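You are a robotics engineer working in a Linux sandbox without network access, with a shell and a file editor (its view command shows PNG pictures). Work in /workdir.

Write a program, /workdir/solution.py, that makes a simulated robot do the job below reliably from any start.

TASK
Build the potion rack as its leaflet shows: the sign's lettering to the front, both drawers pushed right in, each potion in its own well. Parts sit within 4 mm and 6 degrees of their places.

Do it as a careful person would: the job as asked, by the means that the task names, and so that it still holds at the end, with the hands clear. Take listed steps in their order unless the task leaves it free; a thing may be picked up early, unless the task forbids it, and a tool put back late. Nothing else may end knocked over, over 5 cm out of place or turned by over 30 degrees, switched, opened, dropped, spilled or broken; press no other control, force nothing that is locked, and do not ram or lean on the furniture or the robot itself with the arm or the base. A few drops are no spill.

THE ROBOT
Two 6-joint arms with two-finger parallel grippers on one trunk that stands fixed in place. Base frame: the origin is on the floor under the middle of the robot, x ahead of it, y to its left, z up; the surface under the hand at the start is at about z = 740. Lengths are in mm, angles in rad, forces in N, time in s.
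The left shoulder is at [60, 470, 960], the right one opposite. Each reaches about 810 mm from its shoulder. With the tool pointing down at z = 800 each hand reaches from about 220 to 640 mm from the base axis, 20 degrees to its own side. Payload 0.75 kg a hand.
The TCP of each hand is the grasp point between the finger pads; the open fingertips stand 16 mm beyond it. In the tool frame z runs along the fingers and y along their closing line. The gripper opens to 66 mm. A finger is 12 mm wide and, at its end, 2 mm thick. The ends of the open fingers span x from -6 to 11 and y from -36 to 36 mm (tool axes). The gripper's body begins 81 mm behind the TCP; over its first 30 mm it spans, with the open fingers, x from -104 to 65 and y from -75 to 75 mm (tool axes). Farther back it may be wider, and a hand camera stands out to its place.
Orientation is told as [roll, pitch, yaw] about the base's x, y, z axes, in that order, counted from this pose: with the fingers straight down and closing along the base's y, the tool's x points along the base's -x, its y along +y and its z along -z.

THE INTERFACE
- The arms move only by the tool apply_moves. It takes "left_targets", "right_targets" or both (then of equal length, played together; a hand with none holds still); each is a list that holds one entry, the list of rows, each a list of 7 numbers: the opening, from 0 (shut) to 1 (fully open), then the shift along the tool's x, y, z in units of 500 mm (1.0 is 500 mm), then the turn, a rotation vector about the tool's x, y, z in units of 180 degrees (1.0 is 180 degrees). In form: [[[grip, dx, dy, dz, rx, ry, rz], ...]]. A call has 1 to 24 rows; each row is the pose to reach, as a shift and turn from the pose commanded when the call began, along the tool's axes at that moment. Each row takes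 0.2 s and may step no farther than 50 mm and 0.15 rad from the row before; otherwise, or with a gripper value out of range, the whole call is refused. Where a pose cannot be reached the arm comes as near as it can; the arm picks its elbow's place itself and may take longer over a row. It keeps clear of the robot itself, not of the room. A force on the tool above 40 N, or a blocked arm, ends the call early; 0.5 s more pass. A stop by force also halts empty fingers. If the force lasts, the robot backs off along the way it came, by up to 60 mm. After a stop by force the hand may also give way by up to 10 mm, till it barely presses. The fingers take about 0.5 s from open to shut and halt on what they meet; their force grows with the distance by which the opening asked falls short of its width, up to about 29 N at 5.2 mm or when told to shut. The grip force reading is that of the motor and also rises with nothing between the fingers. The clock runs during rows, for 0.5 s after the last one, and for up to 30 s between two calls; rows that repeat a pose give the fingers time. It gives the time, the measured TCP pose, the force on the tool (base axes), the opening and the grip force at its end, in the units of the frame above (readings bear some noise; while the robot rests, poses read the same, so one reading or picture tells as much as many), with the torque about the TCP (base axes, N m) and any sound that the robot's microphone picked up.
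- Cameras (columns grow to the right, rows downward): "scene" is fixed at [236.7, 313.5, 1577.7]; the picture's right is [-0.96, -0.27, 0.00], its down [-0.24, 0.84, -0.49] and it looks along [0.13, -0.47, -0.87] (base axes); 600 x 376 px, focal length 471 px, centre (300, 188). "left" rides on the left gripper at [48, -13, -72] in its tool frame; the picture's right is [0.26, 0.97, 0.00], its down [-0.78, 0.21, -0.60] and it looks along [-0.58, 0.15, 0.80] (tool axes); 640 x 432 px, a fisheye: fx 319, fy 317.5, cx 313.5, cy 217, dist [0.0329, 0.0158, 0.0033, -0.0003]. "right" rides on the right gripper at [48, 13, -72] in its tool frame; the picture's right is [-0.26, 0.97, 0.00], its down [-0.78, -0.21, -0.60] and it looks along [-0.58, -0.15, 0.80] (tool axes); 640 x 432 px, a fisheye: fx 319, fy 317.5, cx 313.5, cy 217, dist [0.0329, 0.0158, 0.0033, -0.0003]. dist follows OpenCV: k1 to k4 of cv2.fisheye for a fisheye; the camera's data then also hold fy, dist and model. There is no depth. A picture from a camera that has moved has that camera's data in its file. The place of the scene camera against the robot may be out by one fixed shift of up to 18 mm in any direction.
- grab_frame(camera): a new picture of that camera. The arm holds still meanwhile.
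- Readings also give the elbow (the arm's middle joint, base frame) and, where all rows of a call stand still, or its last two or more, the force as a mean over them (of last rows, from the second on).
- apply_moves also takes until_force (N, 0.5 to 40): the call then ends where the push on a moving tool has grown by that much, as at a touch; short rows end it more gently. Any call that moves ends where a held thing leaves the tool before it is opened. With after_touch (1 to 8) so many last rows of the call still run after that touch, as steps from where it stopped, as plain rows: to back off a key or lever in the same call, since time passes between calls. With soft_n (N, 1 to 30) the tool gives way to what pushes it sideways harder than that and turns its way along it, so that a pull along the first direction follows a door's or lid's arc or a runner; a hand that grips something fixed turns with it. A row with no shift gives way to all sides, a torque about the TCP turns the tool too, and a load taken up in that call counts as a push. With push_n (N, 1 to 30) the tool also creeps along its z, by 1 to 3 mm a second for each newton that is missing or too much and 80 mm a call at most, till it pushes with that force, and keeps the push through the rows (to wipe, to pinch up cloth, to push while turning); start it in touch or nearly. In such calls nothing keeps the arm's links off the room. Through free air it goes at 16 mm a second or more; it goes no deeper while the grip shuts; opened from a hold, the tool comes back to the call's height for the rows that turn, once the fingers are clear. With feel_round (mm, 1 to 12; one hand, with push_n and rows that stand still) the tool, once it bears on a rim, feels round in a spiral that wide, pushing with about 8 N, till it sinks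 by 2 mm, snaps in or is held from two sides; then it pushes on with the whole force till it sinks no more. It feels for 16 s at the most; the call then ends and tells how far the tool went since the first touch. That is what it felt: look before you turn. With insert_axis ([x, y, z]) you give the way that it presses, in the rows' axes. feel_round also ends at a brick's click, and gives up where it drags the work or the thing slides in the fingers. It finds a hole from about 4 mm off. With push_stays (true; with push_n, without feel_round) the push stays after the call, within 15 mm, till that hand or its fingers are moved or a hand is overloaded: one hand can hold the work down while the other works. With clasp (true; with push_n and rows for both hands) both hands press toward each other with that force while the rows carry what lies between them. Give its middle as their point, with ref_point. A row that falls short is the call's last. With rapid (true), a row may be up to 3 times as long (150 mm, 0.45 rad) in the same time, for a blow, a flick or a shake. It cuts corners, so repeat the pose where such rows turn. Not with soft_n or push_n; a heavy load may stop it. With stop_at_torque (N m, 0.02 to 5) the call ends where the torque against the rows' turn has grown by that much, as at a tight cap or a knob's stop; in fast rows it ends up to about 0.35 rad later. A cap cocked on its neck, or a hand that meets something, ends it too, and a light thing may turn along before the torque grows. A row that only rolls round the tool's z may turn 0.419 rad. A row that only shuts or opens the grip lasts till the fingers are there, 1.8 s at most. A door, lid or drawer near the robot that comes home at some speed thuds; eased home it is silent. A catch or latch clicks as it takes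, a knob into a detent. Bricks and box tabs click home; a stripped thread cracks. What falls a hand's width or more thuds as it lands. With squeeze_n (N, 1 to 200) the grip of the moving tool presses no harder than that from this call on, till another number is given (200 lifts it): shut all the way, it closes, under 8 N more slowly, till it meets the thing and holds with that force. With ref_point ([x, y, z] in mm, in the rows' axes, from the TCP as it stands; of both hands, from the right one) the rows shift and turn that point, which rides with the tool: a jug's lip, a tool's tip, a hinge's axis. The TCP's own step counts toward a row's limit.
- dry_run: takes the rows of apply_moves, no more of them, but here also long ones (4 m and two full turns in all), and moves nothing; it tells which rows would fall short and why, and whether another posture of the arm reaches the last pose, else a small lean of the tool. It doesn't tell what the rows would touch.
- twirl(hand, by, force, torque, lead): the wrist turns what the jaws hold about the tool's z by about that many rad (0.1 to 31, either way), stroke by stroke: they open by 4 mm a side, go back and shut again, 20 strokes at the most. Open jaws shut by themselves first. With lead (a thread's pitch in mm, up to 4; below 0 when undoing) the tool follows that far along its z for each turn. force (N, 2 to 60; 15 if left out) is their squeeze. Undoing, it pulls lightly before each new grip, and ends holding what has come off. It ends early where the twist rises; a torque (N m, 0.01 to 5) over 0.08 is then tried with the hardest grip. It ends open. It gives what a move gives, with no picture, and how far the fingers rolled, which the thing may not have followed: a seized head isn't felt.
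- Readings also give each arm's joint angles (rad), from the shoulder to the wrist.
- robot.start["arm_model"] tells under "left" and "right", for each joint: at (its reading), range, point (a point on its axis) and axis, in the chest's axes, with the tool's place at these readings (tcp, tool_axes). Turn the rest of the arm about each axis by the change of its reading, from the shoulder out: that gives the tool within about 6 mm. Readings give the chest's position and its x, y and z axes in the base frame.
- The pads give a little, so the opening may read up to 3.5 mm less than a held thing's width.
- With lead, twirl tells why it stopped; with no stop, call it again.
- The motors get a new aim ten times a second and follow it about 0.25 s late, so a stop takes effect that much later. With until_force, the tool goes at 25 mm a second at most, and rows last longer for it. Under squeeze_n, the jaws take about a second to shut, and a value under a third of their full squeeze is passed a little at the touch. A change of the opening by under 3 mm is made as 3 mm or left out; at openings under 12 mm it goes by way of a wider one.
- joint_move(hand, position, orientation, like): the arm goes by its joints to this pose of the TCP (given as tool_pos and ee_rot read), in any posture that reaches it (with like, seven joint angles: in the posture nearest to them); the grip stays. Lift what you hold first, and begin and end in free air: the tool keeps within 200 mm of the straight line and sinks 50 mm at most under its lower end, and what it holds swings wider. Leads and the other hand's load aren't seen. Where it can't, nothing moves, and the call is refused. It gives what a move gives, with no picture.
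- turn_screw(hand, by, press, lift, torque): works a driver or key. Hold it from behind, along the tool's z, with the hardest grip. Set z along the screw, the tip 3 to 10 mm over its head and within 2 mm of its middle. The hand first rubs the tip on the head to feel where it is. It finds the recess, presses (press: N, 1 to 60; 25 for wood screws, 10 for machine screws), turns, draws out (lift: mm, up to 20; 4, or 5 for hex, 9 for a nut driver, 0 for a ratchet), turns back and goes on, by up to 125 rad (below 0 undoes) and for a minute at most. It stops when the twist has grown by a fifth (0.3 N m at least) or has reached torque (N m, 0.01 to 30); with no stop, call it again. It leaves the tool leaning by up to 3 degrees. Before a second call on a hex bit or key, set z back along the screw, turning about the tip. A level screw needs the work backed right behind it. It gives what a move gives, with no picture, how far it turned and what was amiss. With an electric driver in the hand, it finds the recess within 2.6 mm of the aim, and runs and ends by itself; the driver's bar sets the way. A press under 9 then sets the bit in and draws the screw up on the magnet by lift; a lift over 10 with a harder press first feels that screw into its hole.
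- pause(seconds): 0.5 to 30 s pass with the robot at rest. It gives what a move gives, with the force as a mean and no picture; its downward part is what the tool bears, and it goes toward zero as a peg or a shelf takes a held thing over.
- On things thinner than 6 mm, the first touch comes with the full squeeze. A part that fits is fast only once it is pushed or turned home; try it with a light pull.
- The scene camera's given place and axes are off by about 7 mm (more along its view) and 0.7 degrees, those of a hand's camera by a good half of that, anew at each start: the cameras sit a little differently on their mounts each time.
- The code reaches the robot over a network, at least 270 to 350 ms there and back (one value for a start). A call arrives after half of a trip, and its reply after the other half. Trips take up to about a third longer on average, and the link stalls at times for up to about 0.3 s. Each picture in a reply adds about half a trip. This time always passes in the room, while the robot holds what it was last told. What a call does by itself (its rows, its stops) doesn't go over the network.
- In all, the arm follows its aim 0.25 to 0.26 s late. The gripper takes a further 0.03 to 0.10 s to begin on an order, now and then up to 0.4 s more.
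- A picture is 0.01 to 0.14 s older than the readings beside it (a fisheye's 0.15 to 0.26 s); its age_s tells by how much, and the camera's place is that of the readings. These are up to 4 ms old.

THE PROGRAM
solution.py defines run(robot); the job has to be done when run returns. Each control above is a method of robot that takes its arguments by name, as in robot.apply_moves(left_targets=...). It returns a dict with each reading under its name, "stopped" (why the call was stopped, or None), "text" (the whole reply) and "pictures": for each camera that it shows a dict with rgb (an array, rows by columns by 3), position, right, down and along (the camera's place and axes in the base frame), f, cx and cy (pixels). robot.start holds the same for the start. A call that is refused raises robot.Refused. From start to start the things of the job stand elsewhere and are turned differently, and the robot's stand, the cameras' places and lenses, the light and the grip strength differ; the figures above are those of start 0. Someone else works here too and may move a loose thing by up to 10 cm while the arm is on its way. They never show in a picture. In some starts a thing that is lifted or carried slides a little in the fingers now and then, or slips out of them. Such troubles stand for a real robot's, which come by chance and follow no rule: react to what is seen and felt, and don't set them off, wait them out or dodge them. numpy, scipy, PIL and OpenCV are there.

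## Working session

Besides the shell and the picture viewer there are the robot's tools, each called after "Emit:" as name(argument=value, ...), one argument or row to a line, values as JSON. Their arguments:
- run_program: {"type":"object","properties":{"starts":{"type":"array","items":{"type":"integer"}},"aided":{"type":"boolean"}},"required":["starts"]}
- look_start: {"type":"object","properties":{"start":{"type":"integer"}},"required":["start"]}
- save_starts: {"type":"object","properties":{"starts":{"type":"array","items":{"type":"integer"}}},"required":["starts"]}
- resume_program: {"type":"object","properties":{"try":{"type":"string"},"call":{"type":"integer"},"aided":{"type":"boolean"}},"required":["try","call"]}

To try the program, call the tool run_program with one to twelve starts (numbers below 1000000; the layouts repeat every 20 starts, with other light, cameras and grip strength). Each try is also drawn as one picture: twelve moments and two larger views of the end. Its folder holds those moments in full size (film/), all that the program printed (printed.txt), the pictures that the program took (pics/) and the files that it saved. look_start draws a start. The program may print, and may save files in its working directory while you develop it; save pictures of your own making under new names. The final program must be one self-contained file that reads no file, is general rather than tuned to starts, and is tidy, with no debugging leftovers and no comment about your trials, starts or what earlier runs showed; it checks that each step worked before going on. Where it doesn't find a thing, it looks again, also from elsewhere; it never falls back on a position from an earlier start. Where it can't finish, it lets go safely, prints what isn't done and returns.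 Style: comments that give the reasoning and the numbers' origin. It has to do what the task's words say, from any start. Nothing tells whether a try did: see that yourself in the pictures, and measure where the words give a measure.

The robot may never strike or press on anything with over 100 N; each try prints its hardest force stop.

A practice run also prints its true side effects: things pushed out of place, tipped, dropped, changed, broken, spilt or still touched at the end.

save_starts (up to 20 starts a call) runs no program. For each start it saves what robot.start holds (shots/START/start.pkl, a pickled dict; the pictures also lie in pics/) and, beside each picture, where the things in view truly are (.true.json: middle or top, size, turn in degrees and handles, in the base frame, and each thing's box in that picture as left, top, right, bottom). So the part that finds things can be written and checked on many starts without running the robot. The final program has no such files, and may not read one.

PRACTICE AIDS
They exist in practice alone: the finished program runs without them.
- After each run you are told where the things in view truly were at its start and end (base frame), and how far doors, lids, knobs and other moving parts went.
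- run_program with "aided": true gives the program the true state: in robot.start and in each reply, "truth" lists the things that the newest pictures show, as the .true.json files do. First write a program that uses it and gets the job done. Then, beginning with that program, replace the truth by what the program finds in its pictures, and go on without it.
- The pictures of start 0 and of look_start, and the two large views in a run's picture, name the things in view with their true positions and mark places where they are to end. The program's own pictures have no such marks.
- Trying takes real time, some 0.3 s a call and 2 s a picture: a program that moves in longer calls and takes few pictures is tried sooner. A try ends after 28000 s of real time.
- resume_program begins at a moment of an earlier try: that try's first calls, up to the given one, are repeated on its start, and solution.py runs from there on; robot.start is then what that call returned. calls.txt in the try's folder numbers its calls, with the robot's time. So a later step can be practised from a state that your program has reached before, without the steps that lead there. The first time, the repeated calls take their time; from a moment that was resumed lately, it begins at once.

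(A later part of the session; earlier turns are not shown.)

```bash
cd /workdir && cat src/l_stock.py src/m_job.py
```

```text
from k_seat import *

# ----------------------------------------------------------------------------
# Taking stock: at the start, and after every mishap
# ----------------------------------------------------------------------------

# Points in the plinth's frame and the directions from which to look at them. The first two show the two
# groups of parts, and with the rest the views take in the whole board and the bench beside it.
ROUND = (((0, 200, 30), (0.5, 0, -1)), ((-10, -220, 0), (0.5, 0, -1)), ((-100, -60, 0), (0, 0, -1)),
         ((-10, -220, 0), (0.2, 0.6, -1)), ((60, -120, 0), (0.2, 0.3, -1)), ((-80, -360, 0), (0, 0, -1)),
         ((-100, 100, 0), (0, 0, -1)), ((0, 200, 30), (0.3, -0.6, -1)), ((60, 120, 0), (0.2, -0.3, -1)),
         ((-40, 360, 0), (0, 0, -1)), ((-100, -500, 0), (0, 0, -1)), ((-100, 500, 0), (0, 0, -1)))
PAPER = tones((223, 206, 176)), np.array([0.25, 0.04, 0.05])  # the leaflet's white, and how much it varies


def go_to_see(bench, arms, target, direction, distance=320):
    """Brings the best placed of these hands to a view of the target. Gives that arm, or None if none can."""
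    arms = [arm for arm in arms if not arm.held] or arms
    options = [(*viewpoint(bench, arm, target, direction, distance), arm) for arm in arms]
    _, tool, arm = cheapest(options)
    if tool is None:
        return None
    try:
        park(bench, bench.other(arm))
        arm.opening = 0 if arm.held else OPENING
        travel(bench, arm, tool)
    except NoWay:
        return None
    return arm


def find_rack(bench):
    """Anchors the frame on the plinth and tells each arm where it stands against it. Gives the two views."""
    views = []
    for arm in bench.arms[::-1]:
        picture = bench.calibrate_camera(arm, bench.robot.start["pictures"][arm.name])
        elsewhere = [(0, 0), (-60, -120), (-60, 120), (60, -200), (60, 200)]
        has_moved = arm.aim_is_exact  # then that picture is stale
        seen = None if has_moved else see_plinth(arm, bench.view(arm, picture))
        while seen is None:
            if not elsewhere:
                raise Stuck(f"the {arm.name} hand's camera doesn't find the plinth")
            if go_to_see(bench, [arm], apply(bench.plinth.pose, (*elsewhere.pop(0), 0)), (0.4, 0, -1), 360):
                picture = bench.picture(arm)
                seen = see_plinth(arm, bench.view(arm, picture))
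        if not views:
            bench.plinth.local = shift(*seen[:2, 3], BOARD_LEVEL) @ turn(EZ, np.arctan2(seen[1, 0], seen[0, 0]) / DEG)
        arm.error.unanchor(bench.plinth.pose[:3, 3])
        arm.error.learn(arm.q, bench.plinth.pose @ inv(seen) @ arm.hand.pose, spread(3, 0.5))
        views.append(bench.look(arm, picture=picture))
    return views


def seek(bench, search, part, tumbled, reach):
    """Tries the part's last pose, the rails, its places in the rack, and all within reach (mm) of where it was."""
    area = bench.plinth.pose[:2, 3] + np.array([(-230, -600), (230, 600)])
    likely = [(bench.board.pose @ shift(x, y) @ turn(EZ, yaw + half), 1)
              for name, x, y, yaw, _ in RAILS for half in (0, 180) if name == part.name]
    if part.drift is not None:
        likely += [(shift(z=up) @ place.pose, 5) for step in leaflet_steps(bench.plinth) for place in step
                   for up in (0, 8) if place.name == part.name]
        middle = apply(part.pose, part.shape.middle)[:2]
        area = np.clip(middle + [[-reach], [reach]], *area)
        likely = [(part.pose, 4)] + [(where, lean) for where, lean in likely if within(area, where[:2, 3])]
    elif search.find(part, likely):
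        return True
    likely += search.suggestions(part.name, area, RESTS[:1], 0, False)
    # A fallen part may lie flat, across a rail or another part, on the rack's pegs, or lean on the rack.
    for lean, perched in ((0, False), (10, False), (6, True), (25, True)) * tumbled:
        likely += search.suggestions(part.name, area, RESTS, lean, perched)
    return search.find(part, likely)


def search_in(bench, views):
    return Search(views, bench.board, [bench.stand, *(body for body in bench.things[1:] if body.parent is None)])


def borne_out(bench, part, views):
    """From afar a part can look much the same upside down. So it is sought once more, in close views from two sides."""
    middle = apply(part.pose, part.shape.middle)
    for side in 1, -1:
        arm = go_to_see(bench, bench.arms, middle, (0.5, 0.9 * side, -1), 210)
        views = views + ([bench.look(arm)] if arm else [])
    return seek(bench, search_in(bench, views[-4:]), part, True, 35)


def find_missing(bench, views=()):
    """Looks from ever more places until all parts are known: round where a part was, then all over the bench."""
    views, first_time = list(views), not bench.parts
    sights = [(apply(part.pose, part.shape.middle), direction) for part in bench.missing[:1] if not first_time
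              for direction in ((0.3, 0, -1), (0.4, 0.6, -1), (0.4, -0.6, -1))]
    sights += [(apply(bench.plinth.pose, target), direction) for target, direction in ROUND]
    for count, (target, direction) in enumerate(sights, 1):
        arm = go_to_see(bench, bench.arms, target, direction)
        views = views[-4:] + ([bench.look(arm)] if arm else [])
        if arm and count >= 2:
            search = search_in(bench, views)
            for part in list(bench.missing):
                last = part.local
                found = seek(bench, search, part, not first_time or count > 4, 170 if count <= 3 else 1000)
                if found and (first_time or borne_out(bench, part, views)):
                    bench.regain(part)
                else:
                    part.local = last
            if not bench.missing:
                return
    bench.in_vain("can't find the " + " and the ".join(part.name for part in bench.missing))


def rate_leaflet(view, wheres):
    """For each pose, at how many points of the leaflet's foot and ends the picture is white only on the inner side."""
    foot = [[(2.5, y, 5), (-5, y, 0)] for y in range(-200, 201, 10)]
    ends = [[(z / 2, side * y, z) for y in (205, 215)] for z in range(10, 121, 10) for side in (-1, 1)]
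    rim = np.array(foot + ends).reshape(-1, 3)
    pixels = view.pixels(rim @ wheres[:, :3, :3].transpose(0, 2, 1) + wheres[:, None, :3, 3])
    white = likeness(tones(view.sample(pixels) ** (1 / GAMMA)) - view.cast, *PAPER)
    shown = view.shows(pixels)
    return ((white[:, ::2] - white[:, 1::2]) * shown[:, ::2] * shown[:, 1::2]).sum(1)


def find_leaflet(bench):
    """Narrows the room that is kept for the leaflet down to where it stands, if two views show that clearly."""
    views = [bench.look(arm) for side in (1, -1)
             if (arm := go_to_see(bench, bench.arms, apply(bench.plinth.pose, (180, 90 * side, 30)), (0.7, 0, -1), 380))]
    best, ranges = (0, np.array([190, 0, 0])), np.array([60, 160, 15])
    for count, share in (20000, 1), (2000, 0.1):
        guesses = best[1] + RANDOM.uniform(-share, share, (count, 3)) * ranges
        wheres = np.array([bench.plinth.pose @ shift(x, y, -9) @ turn(EZ, yaw) for x, y, yaw in guesses])
        best = best_rated([best, *zip(sum((rate_leaflet(view, wheres) for view in views), np.zeros(count)), guesses)])
    if best[0] > 30:  # a right pose gets 60 or more
        x, y, yaw = best[1]
        bench.leaflet = Body("leaflet", shift(x - 6, y, -9) @ turn(EZ, yaw), SHAPES["leaflet"], bench.plinth)


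def get_clear(bench, arm):
    """Draws a hand that is close to things away from them."""
    if room_at(bench, arm, arm.q) < 10:
        arm.trim[:] = 0
        arm.play(np.linspace(arm.q, way_out(bench, arm, arm.q), 6)[1:])


def find_in_hand(bench, arm):
    """Finds a part that has swung round in the fingers, for which it takes the other hand's view from the side."""
    part, other = arm.held, bench.other(arm)
    if arm.hand.pose[2, 3] < BOARD_LEVEL + 170:  # its far end may still rest on something
        arm.play(np.linspace(arm.q, raised(arm, arm.q, 90), 10)[1:])
    bench.parts.remove(part)
    views = [bench.look(arm)]
    bench.parts.append(part)
    middle, across = apply(arm.hand.pose, PINCH), arm.hand.pose[:3, 1]
    outward = unit(middle - other.kinematics.shoulder)
    options = [viewpoint(bench, other, middle, outward + side * across, distance)
               for side in (1, -1) for distance in (240, 320, 420)]
    _, tool = cheapest(options)
    if tool is not None:
        other.opening = OPENING
        travel(bench, other, tool)
        bench.parts.remove(part)
        views.append(bench.look(other))
        # The two hands' errors differ by up to 6 mm, so this view is lined up with the holding fingers.
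        views[1].camera.doubt = spread(3.5, 0.1)
        fit = Fit(views[1:], bench.bodies, arm.fingers).run()
        fit.restore(fit.results if fit.support(*arm.fingers)[1] > 0.6 else fit.priors)
        views[1].camera.doubt = spread(0.7, 0.1)
        bench.parts.append(part)
    pinch, before = arm.grasp.tool @ shift(*PINCH), part.local
    part.local = inv(arm.grasp.tool)
    doubt, strays = spread((3, 1, 3), (2, 6, 2), pinch), spread((5, 0, 5), (0, 35, 0), pinch)
    count, share = refit(part, views, bench.bodies, doubt, strays, 60)
    park(bench, other)
    part.doubtful &= count < 20 or share < 0.6
    part.attach(arm.hand, inv(before if count < 20 or share < 0.6 else part.local), PINCH)
    if part.doubtful:
        raise Mishap(f"can't make out how the {part.name} sits in the fingers")


def regain_bearings(bench):
    """The board has been pushed, or a hand isn't where it seems. Each arm finds the rack again from above.

    A fit only finds it from about 2 cm off, so it is begun from several guesses.
    """
    for arm in bench.arms:
        if go_to_see(bench, [arm], bench.plinth.pose[:3, 3], (0.6, 0, -1), 380):
            picture, state, tries = bench.picture(arm), arm.error.state, []
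            strays = arm.error.unanchor(bench.plinth.pose[:3, 3])
            for guess in np.zeros(3), *RANDOM.normal(size=(12, 3)):
                arm.error.state = state + strays @ guess
                fit = bench.fit(arm, bench.view(arm, picture))
                tries.append((merit(*fit.support(*bench.landmarks)) + 5 * (not tries), arm.error.state))
                fit.restore(fit.priors)
            arm.error.state = best_rated(tries)[1]
            bench.look(arm, picture=picture)


def take_stock(bench):
    """Finds out what the hands still hold, gets them clear, and finds again whatever isn't where it was."""
    for arm in bench.arms:
        part = arm.held
        if part:
            arm.grip(0)
            if not arm.grasp.fits(arm.width):
                print(f"the {part.name} has slipped out")
                arm.held, part.doubtful = None, True
                for other in bench.parts:
                    if other.parent is None and not other.place:
                        other.lay(other.pose, 2, 2)  # it may have been hit
                part.lay(shift(z=BOARD_LEVEL - apply(part.pose, part.shape.corners)[:, 2].min()) @ part.pose, 5, 5)
        get_clear(bench, arm)
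    if bench.astray:
        regain_bearings(bench)
    for arm in bench.arms:
        if part := arm.held:
            bench.look(arm, part)
            if part.support[1] < UNSWUNG:
                find_in_hand(bench, arm)
            has_slid(arm)
    for part in [part for part in bench.parts if part.doubtful and part.parent is None]:
        bench.lose(part)
    if bench.missing:
        find_missing(bench)
from l_stock import *

# ----------------------------------------------------------------------------
# The job
# ----------------------------------------------------------------------------


def departure(part, place):
    """How far a part's middle is from its place (mm) and by how much it is turned (degrees).

    What the rack itself rules out is the pictures' error, of up to 3 mm, and doesn't count: no part sinks below
    its place, none is down in its opening and yet to one side, and a drawer in its bay can only be too far out.
    """
    relative = inv(place.plinth.pose @ place.local) @ part.pose
    off = apply(relative, part.shape.middle) - part.shape.middle
    if in_bay(part, place):
        return max(-off[0], 0), 0.0
    distance = np.linalg.norm(off - np.clip(off, -3, (3, 3, 0)))
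    if part.kind == "potion":
        # It either stands straight or wedges at over 10 degrees, so its hard-to-see tilt is given 2 degrees.
        return distance, np.arccos(min(relative[2, 2], 1)) / DEG - 2
    return distance, min(apart(twin, relative)[1] for twin in symmetries_of(part.name))


def sits(part, place):
    """Well inside the task's 4 mm and 6 degrees, which leaves room for the pictures' error."""
    return not part.doubtful and max(np.divide(departure(part, place), (2.8, 4.5))) < 1


def in_bay(part, place):
    off = to_twist(inv(place.pose) @ part.pose)
    return part.kind == "drawer" and (np.abs(off + (25, 0, 0, 0, 0, 0)) < (31, 6, 5, 0.12, 0.12, 0.2)).all()


def measure(bench, part, views):
    """Measures a part in the rack without taking for granted that it sits: a wedged one looks much the same.

    Gives the number of its edge points that are in view.
    """
    middle = shift(*part.shape.middle)
    count, share = refit(part, views, bench.things, spread(2, 2, middle), spread(2.5, 5, middle), 7)
    # In plain view, a plate has over nine tenths of its edge points, and the other parts have seven tenths.
    part.doubtful = count >= 20 and share < (0.8 if count >= 70 and part.kind not in STANDS_ALONE else 0.45)
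    part.lay(part.pose, 1, 1)
    return count


def look_at_rack(bench, arms, target, side):
    """A view from the front and from one side, as a list that is empty if no hand gets there."""
    arm = go_to_see(bench, arms, target, (1, 0.6 * side, -1), 240)
    return [bench.look(arm)] if arm else []


def sits_from_two_sides(bench, part, place):
    views, arm = [bench.last_view], min(bench.arms, key=lambda arm: apart(arm.hand.pose, place.pose)[0])
    views += look_at_rack(bench, [arm], apply(part.pose, part.shape.middle), arm.kinematics.hand_sign)
    measure(bench, part, views)
    return sits(part, place)


def settle_in(part, place):
    """From now on the part counts as built in."""
    part.relabel(min(symmetries_of(part.name), key=lambda twin: apart(part.pose @ twin, place.pose)[1]))
    place.part, part.place = part, place
    part.keep_to_place()


def in_the_way(bench, part, place):
    """The other loose parts that lie in a place or in the way into it."""
    passing = [place.pose @ step for step in (*place.ways[0].steps, np.eye(4))]
    return [other for other in bench.parts if other is not part and not other.place
            and min(gap(part.shape, where, other.shape, other.pose) for where in passing) < 3]


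def take_anyhow(bench, parts):
    """Picks up one of these parts, to be laid aside or passed on, or else drags one clear. False if neither works."""
    if any(gap(part.shape, shift(60) @ part.pose, bench.leaflet.shape, bench.leaflet.pose) < FAR for part in parts):
        find_leaflet(bench)
    for part in parts:
        if hold := next(iter(pickups(bench, part, part.pose)), None) or awkward_pickup(bench, part, part.pose):
            pick_up(bench, part, hold)
            has_slid(hold.arm)
            return True
    return any(drag_clear(bench, part) for part in parts)


def follow(bench, route, part, place):
    arm = route.first.arm
    if not arm.held:
        pick_up(bench, part, route.first)
        if has_slid(arm):
            return
    if route.seat:
        seat(bench, part, route.seat, place)
    elif route.taker:
        hand_over(bench, part, arm, route.taker, route.meeting)
    else:
        put_down(bench, arm, route.spot)


def advance(bench, places):
    """Takes the next step toward filling one of these open places."""
    holder = next((arm for arm in bench.arms if arm.held), None)
    loose = [holder.held] if holder else [part for part in bench.parts if not part.place]
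    pairs = [(part, place) for place in places for part in loose if part.name == place.name]
    for part, place in pairs * (not holder):
        if max(np.divide(departure(part, place), (8, 12))) < 1 and sits_from_two_sides(bench, part, place):
            return settle_in(part, place)
        if part.doubtful:
            raise Mishap(f"the {part.name} doesn't look right")
        if in_bay(part, place):
            return push_drawer(bench, part, place)
    # A part that has been taken before comes first: it may lie awkwardly, and what is built next could shut it in.
    for group in ([pair for pair in pairs if (pair[0].origin is None) == untouched] for untouched in (False, True)):
        blockers = {pair: in_the_way(bench, *pair) for pair in group}
        options = [(route, *pair) for pair in group if not blockers[pair] and (route := plan_route(bench, *pair))]
        if options:
            return follow(bench, *min(options, key=lambda option: option[0].flaw))
        if holder:
            return lay_aside(bench, holder)
        if take_anyhow(bench, dict.fromkeys(sum(blockers.values(), []) + [part for part, _ in group])):
            return
    neighbours = [other for other in loose if other.kind in STANDS_ALONE and other.name != places[0].name
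                  and any(gap(part.shape, part.pose, other.shape, other.pose) < FAR for part, _ in pairs)]
    if not take_anyhow(bench, neighbours):
        for part, _ in pairs:
            part.doubtful = True  # it may not lie quite as it seems
        bench.in_vain(f"no hand can get at the {places[0].name}")


def inspect(bench, steps):
    """Measures what has been built afresh, from two sides. Gives the places whose parts don't sit.

    They count as open again, unless later steps have been built round them.
    """
    middle, faulty = apply(bench.plinth.pose, (-10, 0, 80)), []
    views = look_at_rack(bench, bench.arms, middle, 1) + look_at_rack(bench, bench.arms, middle, -1)
    built = [[place for place in step if place.part] for step in steps]
    for k, place in ((k, place) for k, step in enumerate(built) for place in step):
        part, before = place.part, place.part.pose
        # Under 50 points, as the drawers leave of the divider, are too few to overrule its earlier check.
        if measure(bench, part, views) >= 50 and not sits(part, place):
            faulty.append(place)
            if part.kind in ("sign", "drawer", "potion") or not any(built[k + 1:]):
                part.leave_place()
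                continue
        part.local, part.doubtful = before, False
        part.keep_to_place()
    return faulty


def build(bench, steps):
    """Works through the leaflet's steps. After a mishap it takes stock and goes on from what it finds."""
    turns = collections.Counter()
    find_missing(bench, find_rack(bench))
    while True:
        places = tuple(next(filter(None, ([place for place in step if not place.part] for step in steps)), []))
        # A part takes up to five turns of this loop. If it takes many more, the fault may lie in the rack.
        turns[places] += 1
        if turns[places] > (35 if places else 5):
            raise Stuck("too many tries")
        try:
            take_stock(bench)
            if places and turns[places] % 9:
                advance(bench, places)
            elif not (faulty := inspect(bench, steps)) and not places:
                return
            elif not places and all(place.part for place in faulty):
                raise Stuck("not seen to sit: " + ", ".join(place.title for place in faulty))
        except Mishap as mishap:
            print(mishap)


def withdraw(bench):
    """Sets down whatever is still held, if possible where it was taken from, and takes the hands away."""
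    for arm in bench.arms:
        for action in (lambda: get_clear(bench, arm), lambda: arm.held and put_down(bench, arm, arm.held.origin),
                       lambda: arm.held and lower_to_touch(arm), lambda: park(bench, arm)):
            try:
                action()
            except Mishap as mishap:
                print(mishap)


def run(robot):
    bench = Bench(robot)
    steps = leaflet_steps(bench.plinth)
    try:
        build(bench, steps)
        print("the rack is built")
    except (Stuck, Mishap) as reason:
        print("giving up:", reason)
        for place in itertools.chain(*steps):
            if not place.part:
                print("not in place:", place.title)
    withdraw(bench)
```

```bash
cd /workdir && cat src/i_act.py src/h_places.py
```

```text
from h_places import *

# ----------------------------------------------------------------------------
# Taking a part, passing it on and setting it down
# ----------------------------------------------------------------------------


def travel(bench, arm, tool):
    """Brings the hand to a true pose along a path that clears everything."""
    arm.resync()
    path = plan_path(bench, arm, arm.error.joints_for(tool))
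    if path is None:
        raise NoWay(f"no free path for the {arm.name} arm")
    arm.trim[:] = 0
    arm.play(path)


def park(bench, arm):
    """High and off to its own side, out of the other arm's way."""
    parked = pose(arm.kinematics.shoulder + (250, -20 * arm.kinematics.hand_sign, 60), FINGERS_DOWN)
    if apart(arm.hand.pose, parked)[0] > 60:
        travel(bench, arm, parked)


def viewpoint(bench, arm, target, direction, distance):
    """The rating and the tool's pose for a view of the target from about that direction and distance."""
    random = np.random.default_rng(0)
    strays = random.normal(0, 0.25, (60, 3)) * np.linspace(0, 1.5, 60)[:, None]
    directions = unit(unit(np.asarray(direction, float)) + strays)
    cameras = []
    for along in directions:
        right = unit(np.cross(along, (0.1, 1, 0)))
        camera = pose(target - along * distance, np.column_stack([right, np.cross(along, right), along]))
        cameras += [camera @ turn(EZ, roll) for roll in range(0, 360, 20)]
    # The fingers fill the lower half of the picture, so the target is put 15 degrees above the middle.
    tools = np.array(cameras) @ turn(EX, -15) @ inv(arm.camera.local)
    flaws = posture_flaw(arm, tools) + 10 * (1 - np.array(cameras)[:, :3, 2] @ directions[0])
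    for k in np.argsort(flaws)[:40]:
        if flaws[k] < np.inf and room_at(bench, arm, arm.error.joints_for(tools[k])) > 22:
            return flaws[k], tools[k]
    return np.inf, None


def sight(bench, arm, part):
    bench.look(arm, part)
    if bench.astray:
        raise Mishap(f"the {arm.name} hand's camera doesn't see the rack where it was")
    for other in bench.parts:
        if other.doubtful and (other is part or other.place):
            raise Mishap(f"the {other.name} isn't where it was")


def close_on(bench, part, hold):
    """Comes at the part along the fingers, checking its place twice on the way, and shuts them on it."""
    arm, grasp = hold.arm, hold.grasp

    def tool(back):
        return part.pose @ hold.twin @ grasp.tool @ hold.skew @ shift(z=-back)

    arm.opening = grasp.wide
    part.failures[arm, grasp] += 1  # until it has worked
    planned = tool(0)
    travel(bench, arm, tool(STAND_OFF))
    for _ in range(2):
        sight(bench, arm, part)
        moved_off = max(np.divide(apart(planned, tool(0)), (8, 8))) > 1
        if part.parent is None and (moved_off or any(other.doubtful for other in bench.parts)):
            raise Mishap(f"things have moved, so the grasp of the {part.name} has to be planned anew")
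        if part.support[0] < 10:
            raise Mishap(f"the {arm.name} hand's camera can't see the {part.name}")
        arm.settle(tool(NEAR_OFF), 1.5, 1.0, 3)
    arm.move(tool(0), 8)
    if apart(arm.hand.pose, tool(0))[0] < 6:
        arm.settle(tool(0), 1.5, 1.0, 2)
        arm.grip(0)
    if not grasp.fits(arm.width):
        arm.grip(min(arm.width + 6, grasp.wide))
        arm.move(arm.hand.pose @ shift(z=-STAND_OFF), 10)
        raise Mishap(f"the fingers missed the {part.name}")
    part.failures[arm, grasp] -= 1


def hold_fast(part, hold):
    """The pads square the part up. What the hand missed its aim by in their plane remains."""
    arm, pinch = hold.arm, hold.grasp.tool @ shift(*PINCH)
    arm.held, arm.grasp = part, hold.grasp
    missed = to_twist(inv(part.pose @ hold.twin @ pinch) @ arm.hand.pose @ shift(*PINCH)) * (1, 0, 1, 0, 1, 0)
    part.attach(arm.hand, pinch @ from_twist(missed) @ shift(*-PINCH), PINCH)
    part.leave_place()


def has_slid(arm):
    """Whether the part has left its grasp by more than the plan's clearances allow. If so, notes the real grasp."""
    grasp, real = arm.grasp, inv(arm.held.local)
    if max(np.divide(apart(grasp.tool, real), (4, 5))) < 1:
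        return False
    arm.grasp = Grasp(real, grasp.width, grasp.flaw, grasp.seating_flaw)
    return True


def let_go(arm):
    """Opens the fingers a little and draws them back the way they came."""
    part, where = arm.held, arm.held.pose
    arm.held = None
    if part.parent is arm.hand:
        part.lay(where, 1.5, 2)
    arm.grip(arm.grasp.loose)
    arm.move(arm.hand.pose @ shift(z=-STAND_OFF), 10)


def pick_up(bench, part, hold):
    arm = hold.arm
    park(bench, bench.other(arm))
    close_on(bench, part, hold)
    part.origin = part.pose @ hold.twin
    hold_fast(part, hold)
    arm.move(shift(z=LIFT) @ arm.hand.pose, 8)
    sight(bench, arm, part)


def hand_over(bench, part, giver, taker, meeting):
    travel(bench, giver, meeting @ inv(part.local))
    sight(bench, giver, part)
    part.doubt = part.doubt + spread(3, 1, shift(*part.shape.middle))  # the two hands' errors differ by about so much
    close_on(bench, part, taker)
    hold_fast(part, taker)
    let_go(giver)
    sight(bench, taker.arm, part)
    park(bench, giver)


def put_down(bench, arm, spot):
    part = arm.held
    travel(bench, arm, shift(z=LIFT) @ spot @ inv(part.local))
    sight(bench, arm, part)
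    arm.move(shift(z=6) @ spot @ inv(part.local), 10)
    postures = arm.line(spot @ inv(part.local), 2)
    arm.play(postures)
    arm.play(postures[-1:], force=-2 * EZ)
    let_go(arm)
    part.lay(shift(z=spot[2, 3] - part.pose[2, 3]) @ part.pose, 2, 3)
    sight(bench, arm, part)


def lay_aside(bench, arm):
    """Sets a held part down at a free spot, upright or else flat; if its grasp allows neither, where it came from."""
    part = arm.held
    flat = sorted(RESTS, key=lambda rest: np.ptp(apply(rest, part.shape.corners)[:, 2]))[:2]
    for rest in RESTS[:part.kind in STANDS_ALONE] + flat:
        for spot in itertools.islice(free_spots(bench, part, rest), 60):
            for hold in pickups(bench, part, spot, [(arm, arm.grasp)]):
                return put_down(bench, arm, spot @ hold.twin)
    travel(bench, arm, shift(z=LIFT) @ part.origin @ inv(part.local))
    lower_to_touch(arm)
    part.doubtful = True


def drag_clear(bench, part):
    """Drags a part that no grasp gets at into the open, by the shut fingertips on its top. False if there's no way."""
    arm, tool, drag = plan_drag(bench, part)
    if arm is None:
        return False
    park(bench, bench.other(arm))
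    arm.opening, planned = PEEP, part.pose
    travel(bench, arm, shift(z=STAND_OFF) @ tool)
    sight(bench, arm, part)
    arm.grip(0)
    tool = shift(*(part.pose - planned)[:3, 3]) @ tool
    arm.settle(shift(z=8) @ tool, 1.5, 1.0, 3)
    arm.play(arm.line(tool, 3))
    # A dragging hand lags by about 8 mm. The friction of this push stays under the 10 N that shift the board.
    # The shoulder's own friction lightens the push on a way outward, and adds to it on a way inward.
    push = 6 + 3 * unit(drag) @ unit((tool[:3, 3] - arm.kinematics.shoulder) * (1, 1, 0))
    arm.play([arm.q] * 3 + arm.line(shift(*drag + 8 * unit(drag)) @ tool, 4), force=-push * EZ)
    part.drags.append((apply(part.pose, part.shape.middle), drag))
    part.lay(shift(*drag) @ part.pose, 8, 8)
    part.doubtful = bench.astray = True  # if the part has snagged, the board has come along
    arm.move(shift(z=STAND_OFF) @ arm.hand.pose, 10)
    return True


def lower_to_touch(arm):
    """Lowers a held part, however it sits in the fingers, until it bears on something, and lets go."""
    try:
        arm.move(shift(z=BOARD_LEVEL - arm.hand.pose[2, 3]) @ arm.hand.pose, 4, until_force=8)
    except Mishap:
        pass  # that was the touch
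    let_go(arm)
from g_route import *

# ----------------------------------------------------------------------------
# The places in the rack and the ways into them
# ----------------------------------------------------------------------------


class Way:
    """How a part is felt into an opening with 0.4 mm of play a side, by a hand that is steady to 1 mm.

    The part comes in tilted and a little aside, so that one corner is sure to dip into the opening. Dragged
    under a light push, that corner meets the opening's wall just as the rest of the part is free to drop in.
    A displacement is the pivot's shift from its place (mm) and the part's turn (degrees, a rotation vector).
    entry is the displacement at the first touch, and end the one at which the fingers let go. Each sweep
    is a direction, the shift to be reached along it, and the depth that ends it sooner. swing is the
    direction of one more sweep that is made without the push.
    """

    def __init__(self, pivot, entry, sweeps, end=(0, 0, 0, 0, 0, 0), inward=-EZ, swing=None):
        self.pivot, self.entry, self.end = (np.array(vector, float) for vector in (pivot, entry, end))
        self.sweeps, self.inward, self.swing = sweeps, inward, swing
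        self.steps = [self.displaced(displacement) for displacement in (self.before(20), self.entry, self.end)]

    def before(self, mm):
        return self.entry - np.concatenate([self.inward * mm, np.zeros(3)])

    def displaced(self, displacement):
        return pose(self.pivot + displacement[:3], rot(displacement[3:] * DEG)) @ shift(*-self.pivot)

    def displacement(self, displaced):
        return np.concatenate([apply(displaced, self.pivot) - self.pivot, rotvec(displaced[:3, :3]) / DEG])

    def flaw(self, arm, pinch):
        """Pressing on a corner twists the part in the fingers the more, the farther off to the side they hold it.
        A drag toward the arm's shoulder turns that joint's friction round, and the light push gets heavy."""
        outward = unit(EX + arm.kinematics.hand_sign * EY)
        heavy = np.mean([1 - direction @ outward for direction, *_ in self.sweeps])
        return (np.linalg.norm(np.cross(pinch - self.pivot, self.inward)) / 40) ** 2 + heavy


def plate_ways(front, back):
    """One end of the tab dips into the slot, is drawn across it, and then along it to the slot's end.

    The other end is 9.5 mm higher, which keeps it off the rim meanwhile: there it would stick.
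    """
    tilt = np.arcsin(9.5 / (back - front)) / DEG
    return [Way((x, 0, 0), (-4 * end, -1.8 * side, 14, -3 * side, tilt * end, 0), [(side * EY, 3, 4)], swing=end * EX)
            for x, end in ((front, -1), (back, 1)) for side in (-1, 1)]


def tread_ways(height):
    """The front edge is low. The sides lean by 3.3 degrees in their slots before the holes slide on the pegs."""
    return [Way((0, 0, 0), (-2, -1.3 * side, 12.6, 0, -7, 0), [(side * EY, 1.5 + height / 17, 4), (EX, 1.5, 4)],
                (0, 0, 1.2, 0, -2.5, 0)) for side in (-1, 1)]


def sign_ways():
    """First its notches drop over the forks' back prongs. Then it is drawn forward, into the forks:
    under a drag the other way the rack would tip."""
    return [Way((-3, 0, 0), (3.5, -2.5 * side, 19.5, 0, -10, 0), [(side * EY, 2.5 + 164 / 17, 4), (-EX, 2.5, 11)])
            for side in (-1, 1)]


def drawer_ways():
    """One back corner leads. 40 mm short of home the drawer stands firmly, and the fingers are still outside."""
    return [Way((42.5, 28.5 * side, 0), (-68, -2.2 * side, 2.5, 0, 0, -6 * side), [(side * EY, 2.5, 5)],
                (-42, 0, 1, 0, 0, 0), EX) for side in (-1, 1)]


def potion_ways():
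    return [Way(11 * toward, (*(-2.2 * toward[:2]), 7, *(7 * np.cross(EZ, toward))), [(toward, 2.5, 4)])
            for toward in (unit(EX + EY), unit(EX - EY))]


# How far each kind of part can be from its place while it sits in it: mm along and degrees about x, y and z.
PLAYS = {"side": (0.4, 0.4, 0.1, 3.5, 0.3, 0.7), "divider": (0.4, 0.4, 0.1, 3.5, 0.3, 1),
         "tread": (0.8, 5, 0.5, 0.4, 1, 0.7), "sign": (1.2, 8, 0.5, 0.4, 4, 0.8),
         "drawer": (0.8, 1, 0.2, 0.3, 0.3, 1.5), "potion": (1.5, 3, 0.5, 2, 2, 0.1)}


class Place:
    """Where a part belongs, in the plinth's frame, and the places of the parts that it sits on."""

    def __init__(self, plinth, title, at, ways, supports=()):
        self.plinth, self.title, self.local, self.ways, self.supports = plinth, title, shift(*at), ways, supports
        self.name = title if "potion" in title else title.split()[-1]
        self.play, self.part = np.multiply(PLAYS[title.split()[-1]], (1, 1, 1, DEG, DEG, DEG)), None

    @property
    def pose(self):
        """The place follows the parts under it within their play."""
        plinth, strays = self.plinth.pose, []
        for support in self.supports:
            if support.part:
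                shape = support.part.shape
                nearest = np.clip((inv(support.local) @ self.local)[:3, 3], shape.low, shape.high)
                strays.append(apply(inv(plinth) @ support.part.pose, nearest) - apply(support.local, nearest))
        return plinth @ shift(*np.mean(strays or [np.zeros(3)], axis=0)) @ self.local


def leaflet_steps(plinth):
    """The leaflet's steps 2 to 9 (the plinth of step 1 lies ready); left and right are as seen from the front."""
    def both(titles, x, y, z, ways, supports=()):
        return [Place(plinth, title, (x, y * side, z), ways, supports) for title, side in zip(titles, (1, -1))]

    sides = both(("left side", "right side"), 6, SIDE_Y, 6, plate_ways(-36, 34))
    lower = Place(plinth, "lower tread", (-29, 0, 56), tread_ways(48), sides)
    upper = Place(plinth, "upper tread", (15, 0, 98), tread_ways(90), sides)
    return [sides,
            [Place(plinth, "divider", (-13, 0, 6), plate_ways(-22, 22))],
            [lower],
            [upper],
            [Place(plinth, "sign", (50, 0, 150), sign_ways(), sides)],
            both(("left drawer", "right drawer"), -19.5, 33, PLINTH_TOP, drawer_ways()),
            both(("blue potion", "green potion"), 15, WELL_Y, 98 + WELL_FLOOR, potion_ways(), [upper]),
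            both(("red potion", "yellow potion"), -29, WELL_Y, 56 + WELL_FLOOR, potion_ways(), [lower])]
```

```bash
cd /workdir && cp tmp/src_ctx14a/c_vision.py src/c_vision.py && sed -n 215,391p src/c_vision.py
```

```text
        for own, other in (0, 1), (1, 0):
            # Against an unknown background, any colour will do but the thing's own.
            fits = likeness(sides[own], self.mean[own][:, None], self.deviation[own][:, None])
            differs = 1 - 0.8 * likeness(sides[own], sides[other], 2 * TONE_SPREAD[0])
            score = score * np.where(self.known[own][:, None], fits, differs)
        seen, wanted = (sides[1] - sides[0]) / TONE_SPREAD[0], (self.mean[1] - self.mean[0]) / TONE_SPREAD[0]
        agree = np.clip((unit(seen) * unit(wanted)[:, None]).sum(2), 0, 1)
        strength = (seen ** 2).sum(2)
        # The rim of a bottle mirrors what is round it, so there the step in colour can't be foretold.
        foretold = self.known.all(0) & ~GLASS[self.material].any(0)
        score = np.sqrt(score) * np.where(foretold[:, None], agree, 1) * strength / (strength + 0.5)

        # The edge itself is where the colour changes fastest.
        change = colours[:, pad + 2:2 - pad] - colours[:, pad - 2:-pad - 2]
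        slope = np.linalg.norm(change, axis=2)
        before, here, after = slope[:, :-2], slope[:, 1:-1], slope[:, 2:]
        peak = (here > before) & (here >= after) & self.view.shows(line[:, pad + 1:-pad - 1])
        self.places = steps[pad + 1:-pad - 1] + 0.25 * (after - before) / np.maximum(2 * here - before - after, 1e-6)
        self.scores = np.where(peak, score[:, 1:-1], 0)
        self.sides = [side[:, 1:-1] for side in sides]
        # Where the picture is less than half as bright as expected, the shadow swallows most edges.
        shade = self.mean[..., 0].max(0) - np.maximum(*(side[:, side.shape[1] // 2, 0] for side in sides))
        self.lit = np.clip((1.1 - shade) / 0.6, 0.15, 1)

    def match(self, offsets, blur):
        """The best candidate near each offset: its place, its weight and its index."""
        blur = np.maximum(blur, 0.75 * self.slack)[:, None]
        weight = self.scores * np.exp(-0.5 * np.minimum(((self.places - offsets[:, None]) / blur) ** 2, 50))
        best = weight.argmax(1)
        rows = np.arange(len(best))
        return self.places[rows, best], weight[rows, best] / (weight[rows, best] + 0.15), best

    def worth(self, blur):
        """A table of what it is worth to move each point by each half-pixel step."""
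        kernel = np.exp(-0.5 * (np.arange(-int(6 * blur), int(6 * blur) + 1) / (2 * blur)) ** 2)
        blurred = cv2.filter2D(self.scores, -1, kernel[None], borderType=cv2.BORDER_CONSTANT)
        return np.log1p(np.minimum(blurred, 1) / 0.3)

    def balance(self):
        """Learns the picture's brightness and colour cast from the faces beside well-matched edges."""
        _, weight, best = self.match(self.offsets(), 1.0)
        seen = np.stack([side[np.arange(len(best)), best] for side in self.sides])
        use = self.known & (self.upward > 0.7) & (weight > 0.4) & (TONE_SLACK[self.material] == 1)
        use &= self.material != MATERIAL["black"]
        if use.sum() > 30:
            self.view.cast += np.median((seen - self.mean)[use], axis=0)


class Fit:
    """Moves the doubtful bodies until the model's edges lie on those of the pictures."""

    NOISE = 1.0  # px; neighbouring points err alike, so this is several times one point's scatter

    def __init__(self, views, bodies, measured):
        self.views, self.bodies, self.measured = views, bodies, measured
        chains = [link for body in [*measured, *(view.camera for view in views)] for link in body.chain()]
        self.unknowns = [body for body in dict.fromkeys(chains) if body.doubt is not None]
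        self.priors = [body.local.copy() for body in self.unknowns]
        size = 6 * len(self.unknowns)
        self.prior_doubt = np.zeros((size, size))
        for k, body in enumerate(self.unknowns):
            self.prior_doubt[6 * k:6 * k + 6, 6 * k:6 * k + 6] = body.doubt + spread(1e-3, 1e-3)
        self.prior_weight = np.linalg.inv(self.prior_doubt)
        self.doubt = self.prior_doubt

    def run(self, balance=False):
        reach = self._look(self.prior_doubt)
        if reach > 5:
            self._explore(self.prior_doubt, reach)
            self._look(reach=max(6, reach // 3))
            self._explore(self.prior_doubt / 9, max(6, reach // 3))
        self._settle(3.0, 2.0, 1.5, 1.0)
        for edges in self.edges * balance:
            edges.balance()
        self._look(reach=5)
        self._settle(1.5, 1.0, 0.8, 0.7)
        self.results = [body.local.copy() for body in self.unknowns]
        self.matched = [edges.match(edges.offsets(), 0.8)[1] > 0.45 for edges in self.edges]
        return self

    def restore(self, poses):
        """Puts the bodies back to self.priors or to self.results."""
        for body, local in zip(self.unknowns, poses):
            body.local = local.copy()

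    def _departure(self):
        return np.concatenate([to_twist(inv(prior) @ body.local) for body, prior in zip(self.unknowns, self.priors)])

    def _move(self, step):
        for k, body in enumerate(self.unknowns):
            body.local = body.local @ from_twist(step[6 * k:6 * k + 6])

    def _look(self, doubt=None, reach=None):
        self.edges = [Edges(view, self.bodies, self.measured) for view in self.views]
        self.edges = [edges for edges in self.edges if len(edges.owner)]
        if reach is None:
            jacobians = [edges.jacobian(self.unknowns) for edges in self.edges]
            wander = np.concatenate([np.sqrt(((j @ doubt) * j).sum(1)) for j in jacobians] + [[1.0]])
            reach = int(np.clip(3 * np.percentile(wander, 90), 5, 60))
        for edges in self.edges:
            edges.search(reach)
        return reach

    def _explore(self, doubt, reach):
        """Cross-entropy search, which does not get caught on the nearest edge as the fine fit would."""
        if not self.edges:
            return
        jacobian = np.vstack([edges.jacobian(self.unknowns) for edges in self.edges])
        rows = np.unique(np.linspace(0, len(jacobian) - 1, 500).astype(int))
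        jacobian, departure = jacobian[rows], self._departure()
        mean = np.zeros(len(doubt))
        for blur in np.geomspace(max(reach / 8, 1.5), 1.2, 4):
            table = np.vstack([edges.worth(blur) for edges in self.edges])[rows]
            table[:, [0, -1]] = 0
            for _ in range(3):
                steps = mean + RANDOM.standard_normal((700, len(mean))) @ np.linalg.cholesky(doubt).T
                columns = np.clip(2 * steps @ jacobian.T + table.shape[1] / 2, 0, table.shape[1] - 1).astype(int)
                total = departure + steps
                value = table[np.arange(len(rows)), columns].sum(1) - ((total @ self.prior_weight) * total).sum(1)
                best = steps[np.argsort(-value)[:50]]
                doubt = 0.75 * (best - mean).T @ (best - mean) / len(best) + 0.2 * doubt
                mean = best.mean(0)
        self._move(mean)

    def _settle(self, *blurs):
        for blur in blurs:
            normal, pull = self.prior_weight.copy(), -self.prior_weight @ self._departure()
            for edges in self.edges:
                offsets, jacobian = edges.offsets(), edges.jacobian(self.unknowns)
                places, weight, _ = edges.match(offsets, blur)
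                weighted = jacobian.T * weight / (self.NOISE * edges.slack) ** 2
                normal += weighted @ jacobian
                pull += weighted @ (places - offsets)
            self.doubt = np.linalg.inv(normal)
            self._move(self.doubt @ pull)

    def support(self, *bodies):
        """How many of these bodies' edge points should show, and the share that was found. Faint ones count less."""
        expected = found = 0.0
        for edges, matched in zip(self.edges, self.matched):
            mine = np.isin(edges.owner, [self.bodies.index(body) for body in bodies if body in self.bodies])
            weight = mine * np.minimum(edges.contrast / 4, 1) ** 2 * np.where(matched, 1, edges.lit)
            expected += weight.sum()
            found += weight @ matched
        return round(expected), found / max(expected, 1)

    def doubt_of(self, body):
        k = 6 * self.unknowns.index(body)
        return self.doubt[k:k + 6, k:k + 6]

    def misses(self, body, share, count=10):
        """A part in place has two thirds of its edge points or more, less in shadow; chance gives a quarter."""
        expected, found = self.support(body)
        return expected >= count and found < share


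def merit(count, share):
    """Rates a fit's support. A pose that hides most of a part mustn't win with a few lucky points."""
    return count * (share - 0.4)


def refit(part, views, bodies, doubt, strays, count):
    """Fits one part from its pose and from count more, drawn round it with the covariance strays.

    Leaves it at the best of them, with a slight preference for the first, and gives that fit's support.
    """
    start, tries = part.local, []
    for stray in np.zeros(6), *RANDOM.multivariate_normal(np.zeros(6), strays, count):
        # In many small steps, a wide turn keeps to its axis.
        part.local, part.doubt = start @ np.linalg.matrix_power(from_twist(stray / 64), 64), doubt
        fit = Fit(views, bodies, [part]).run()
        tries.append((merit(*fit.support(part)) + 3 * (not tries), fit.support(part), part.local))
        fit.restore(fit.priors)
    _, support, part.local = best_rated(tries)
    return support
```

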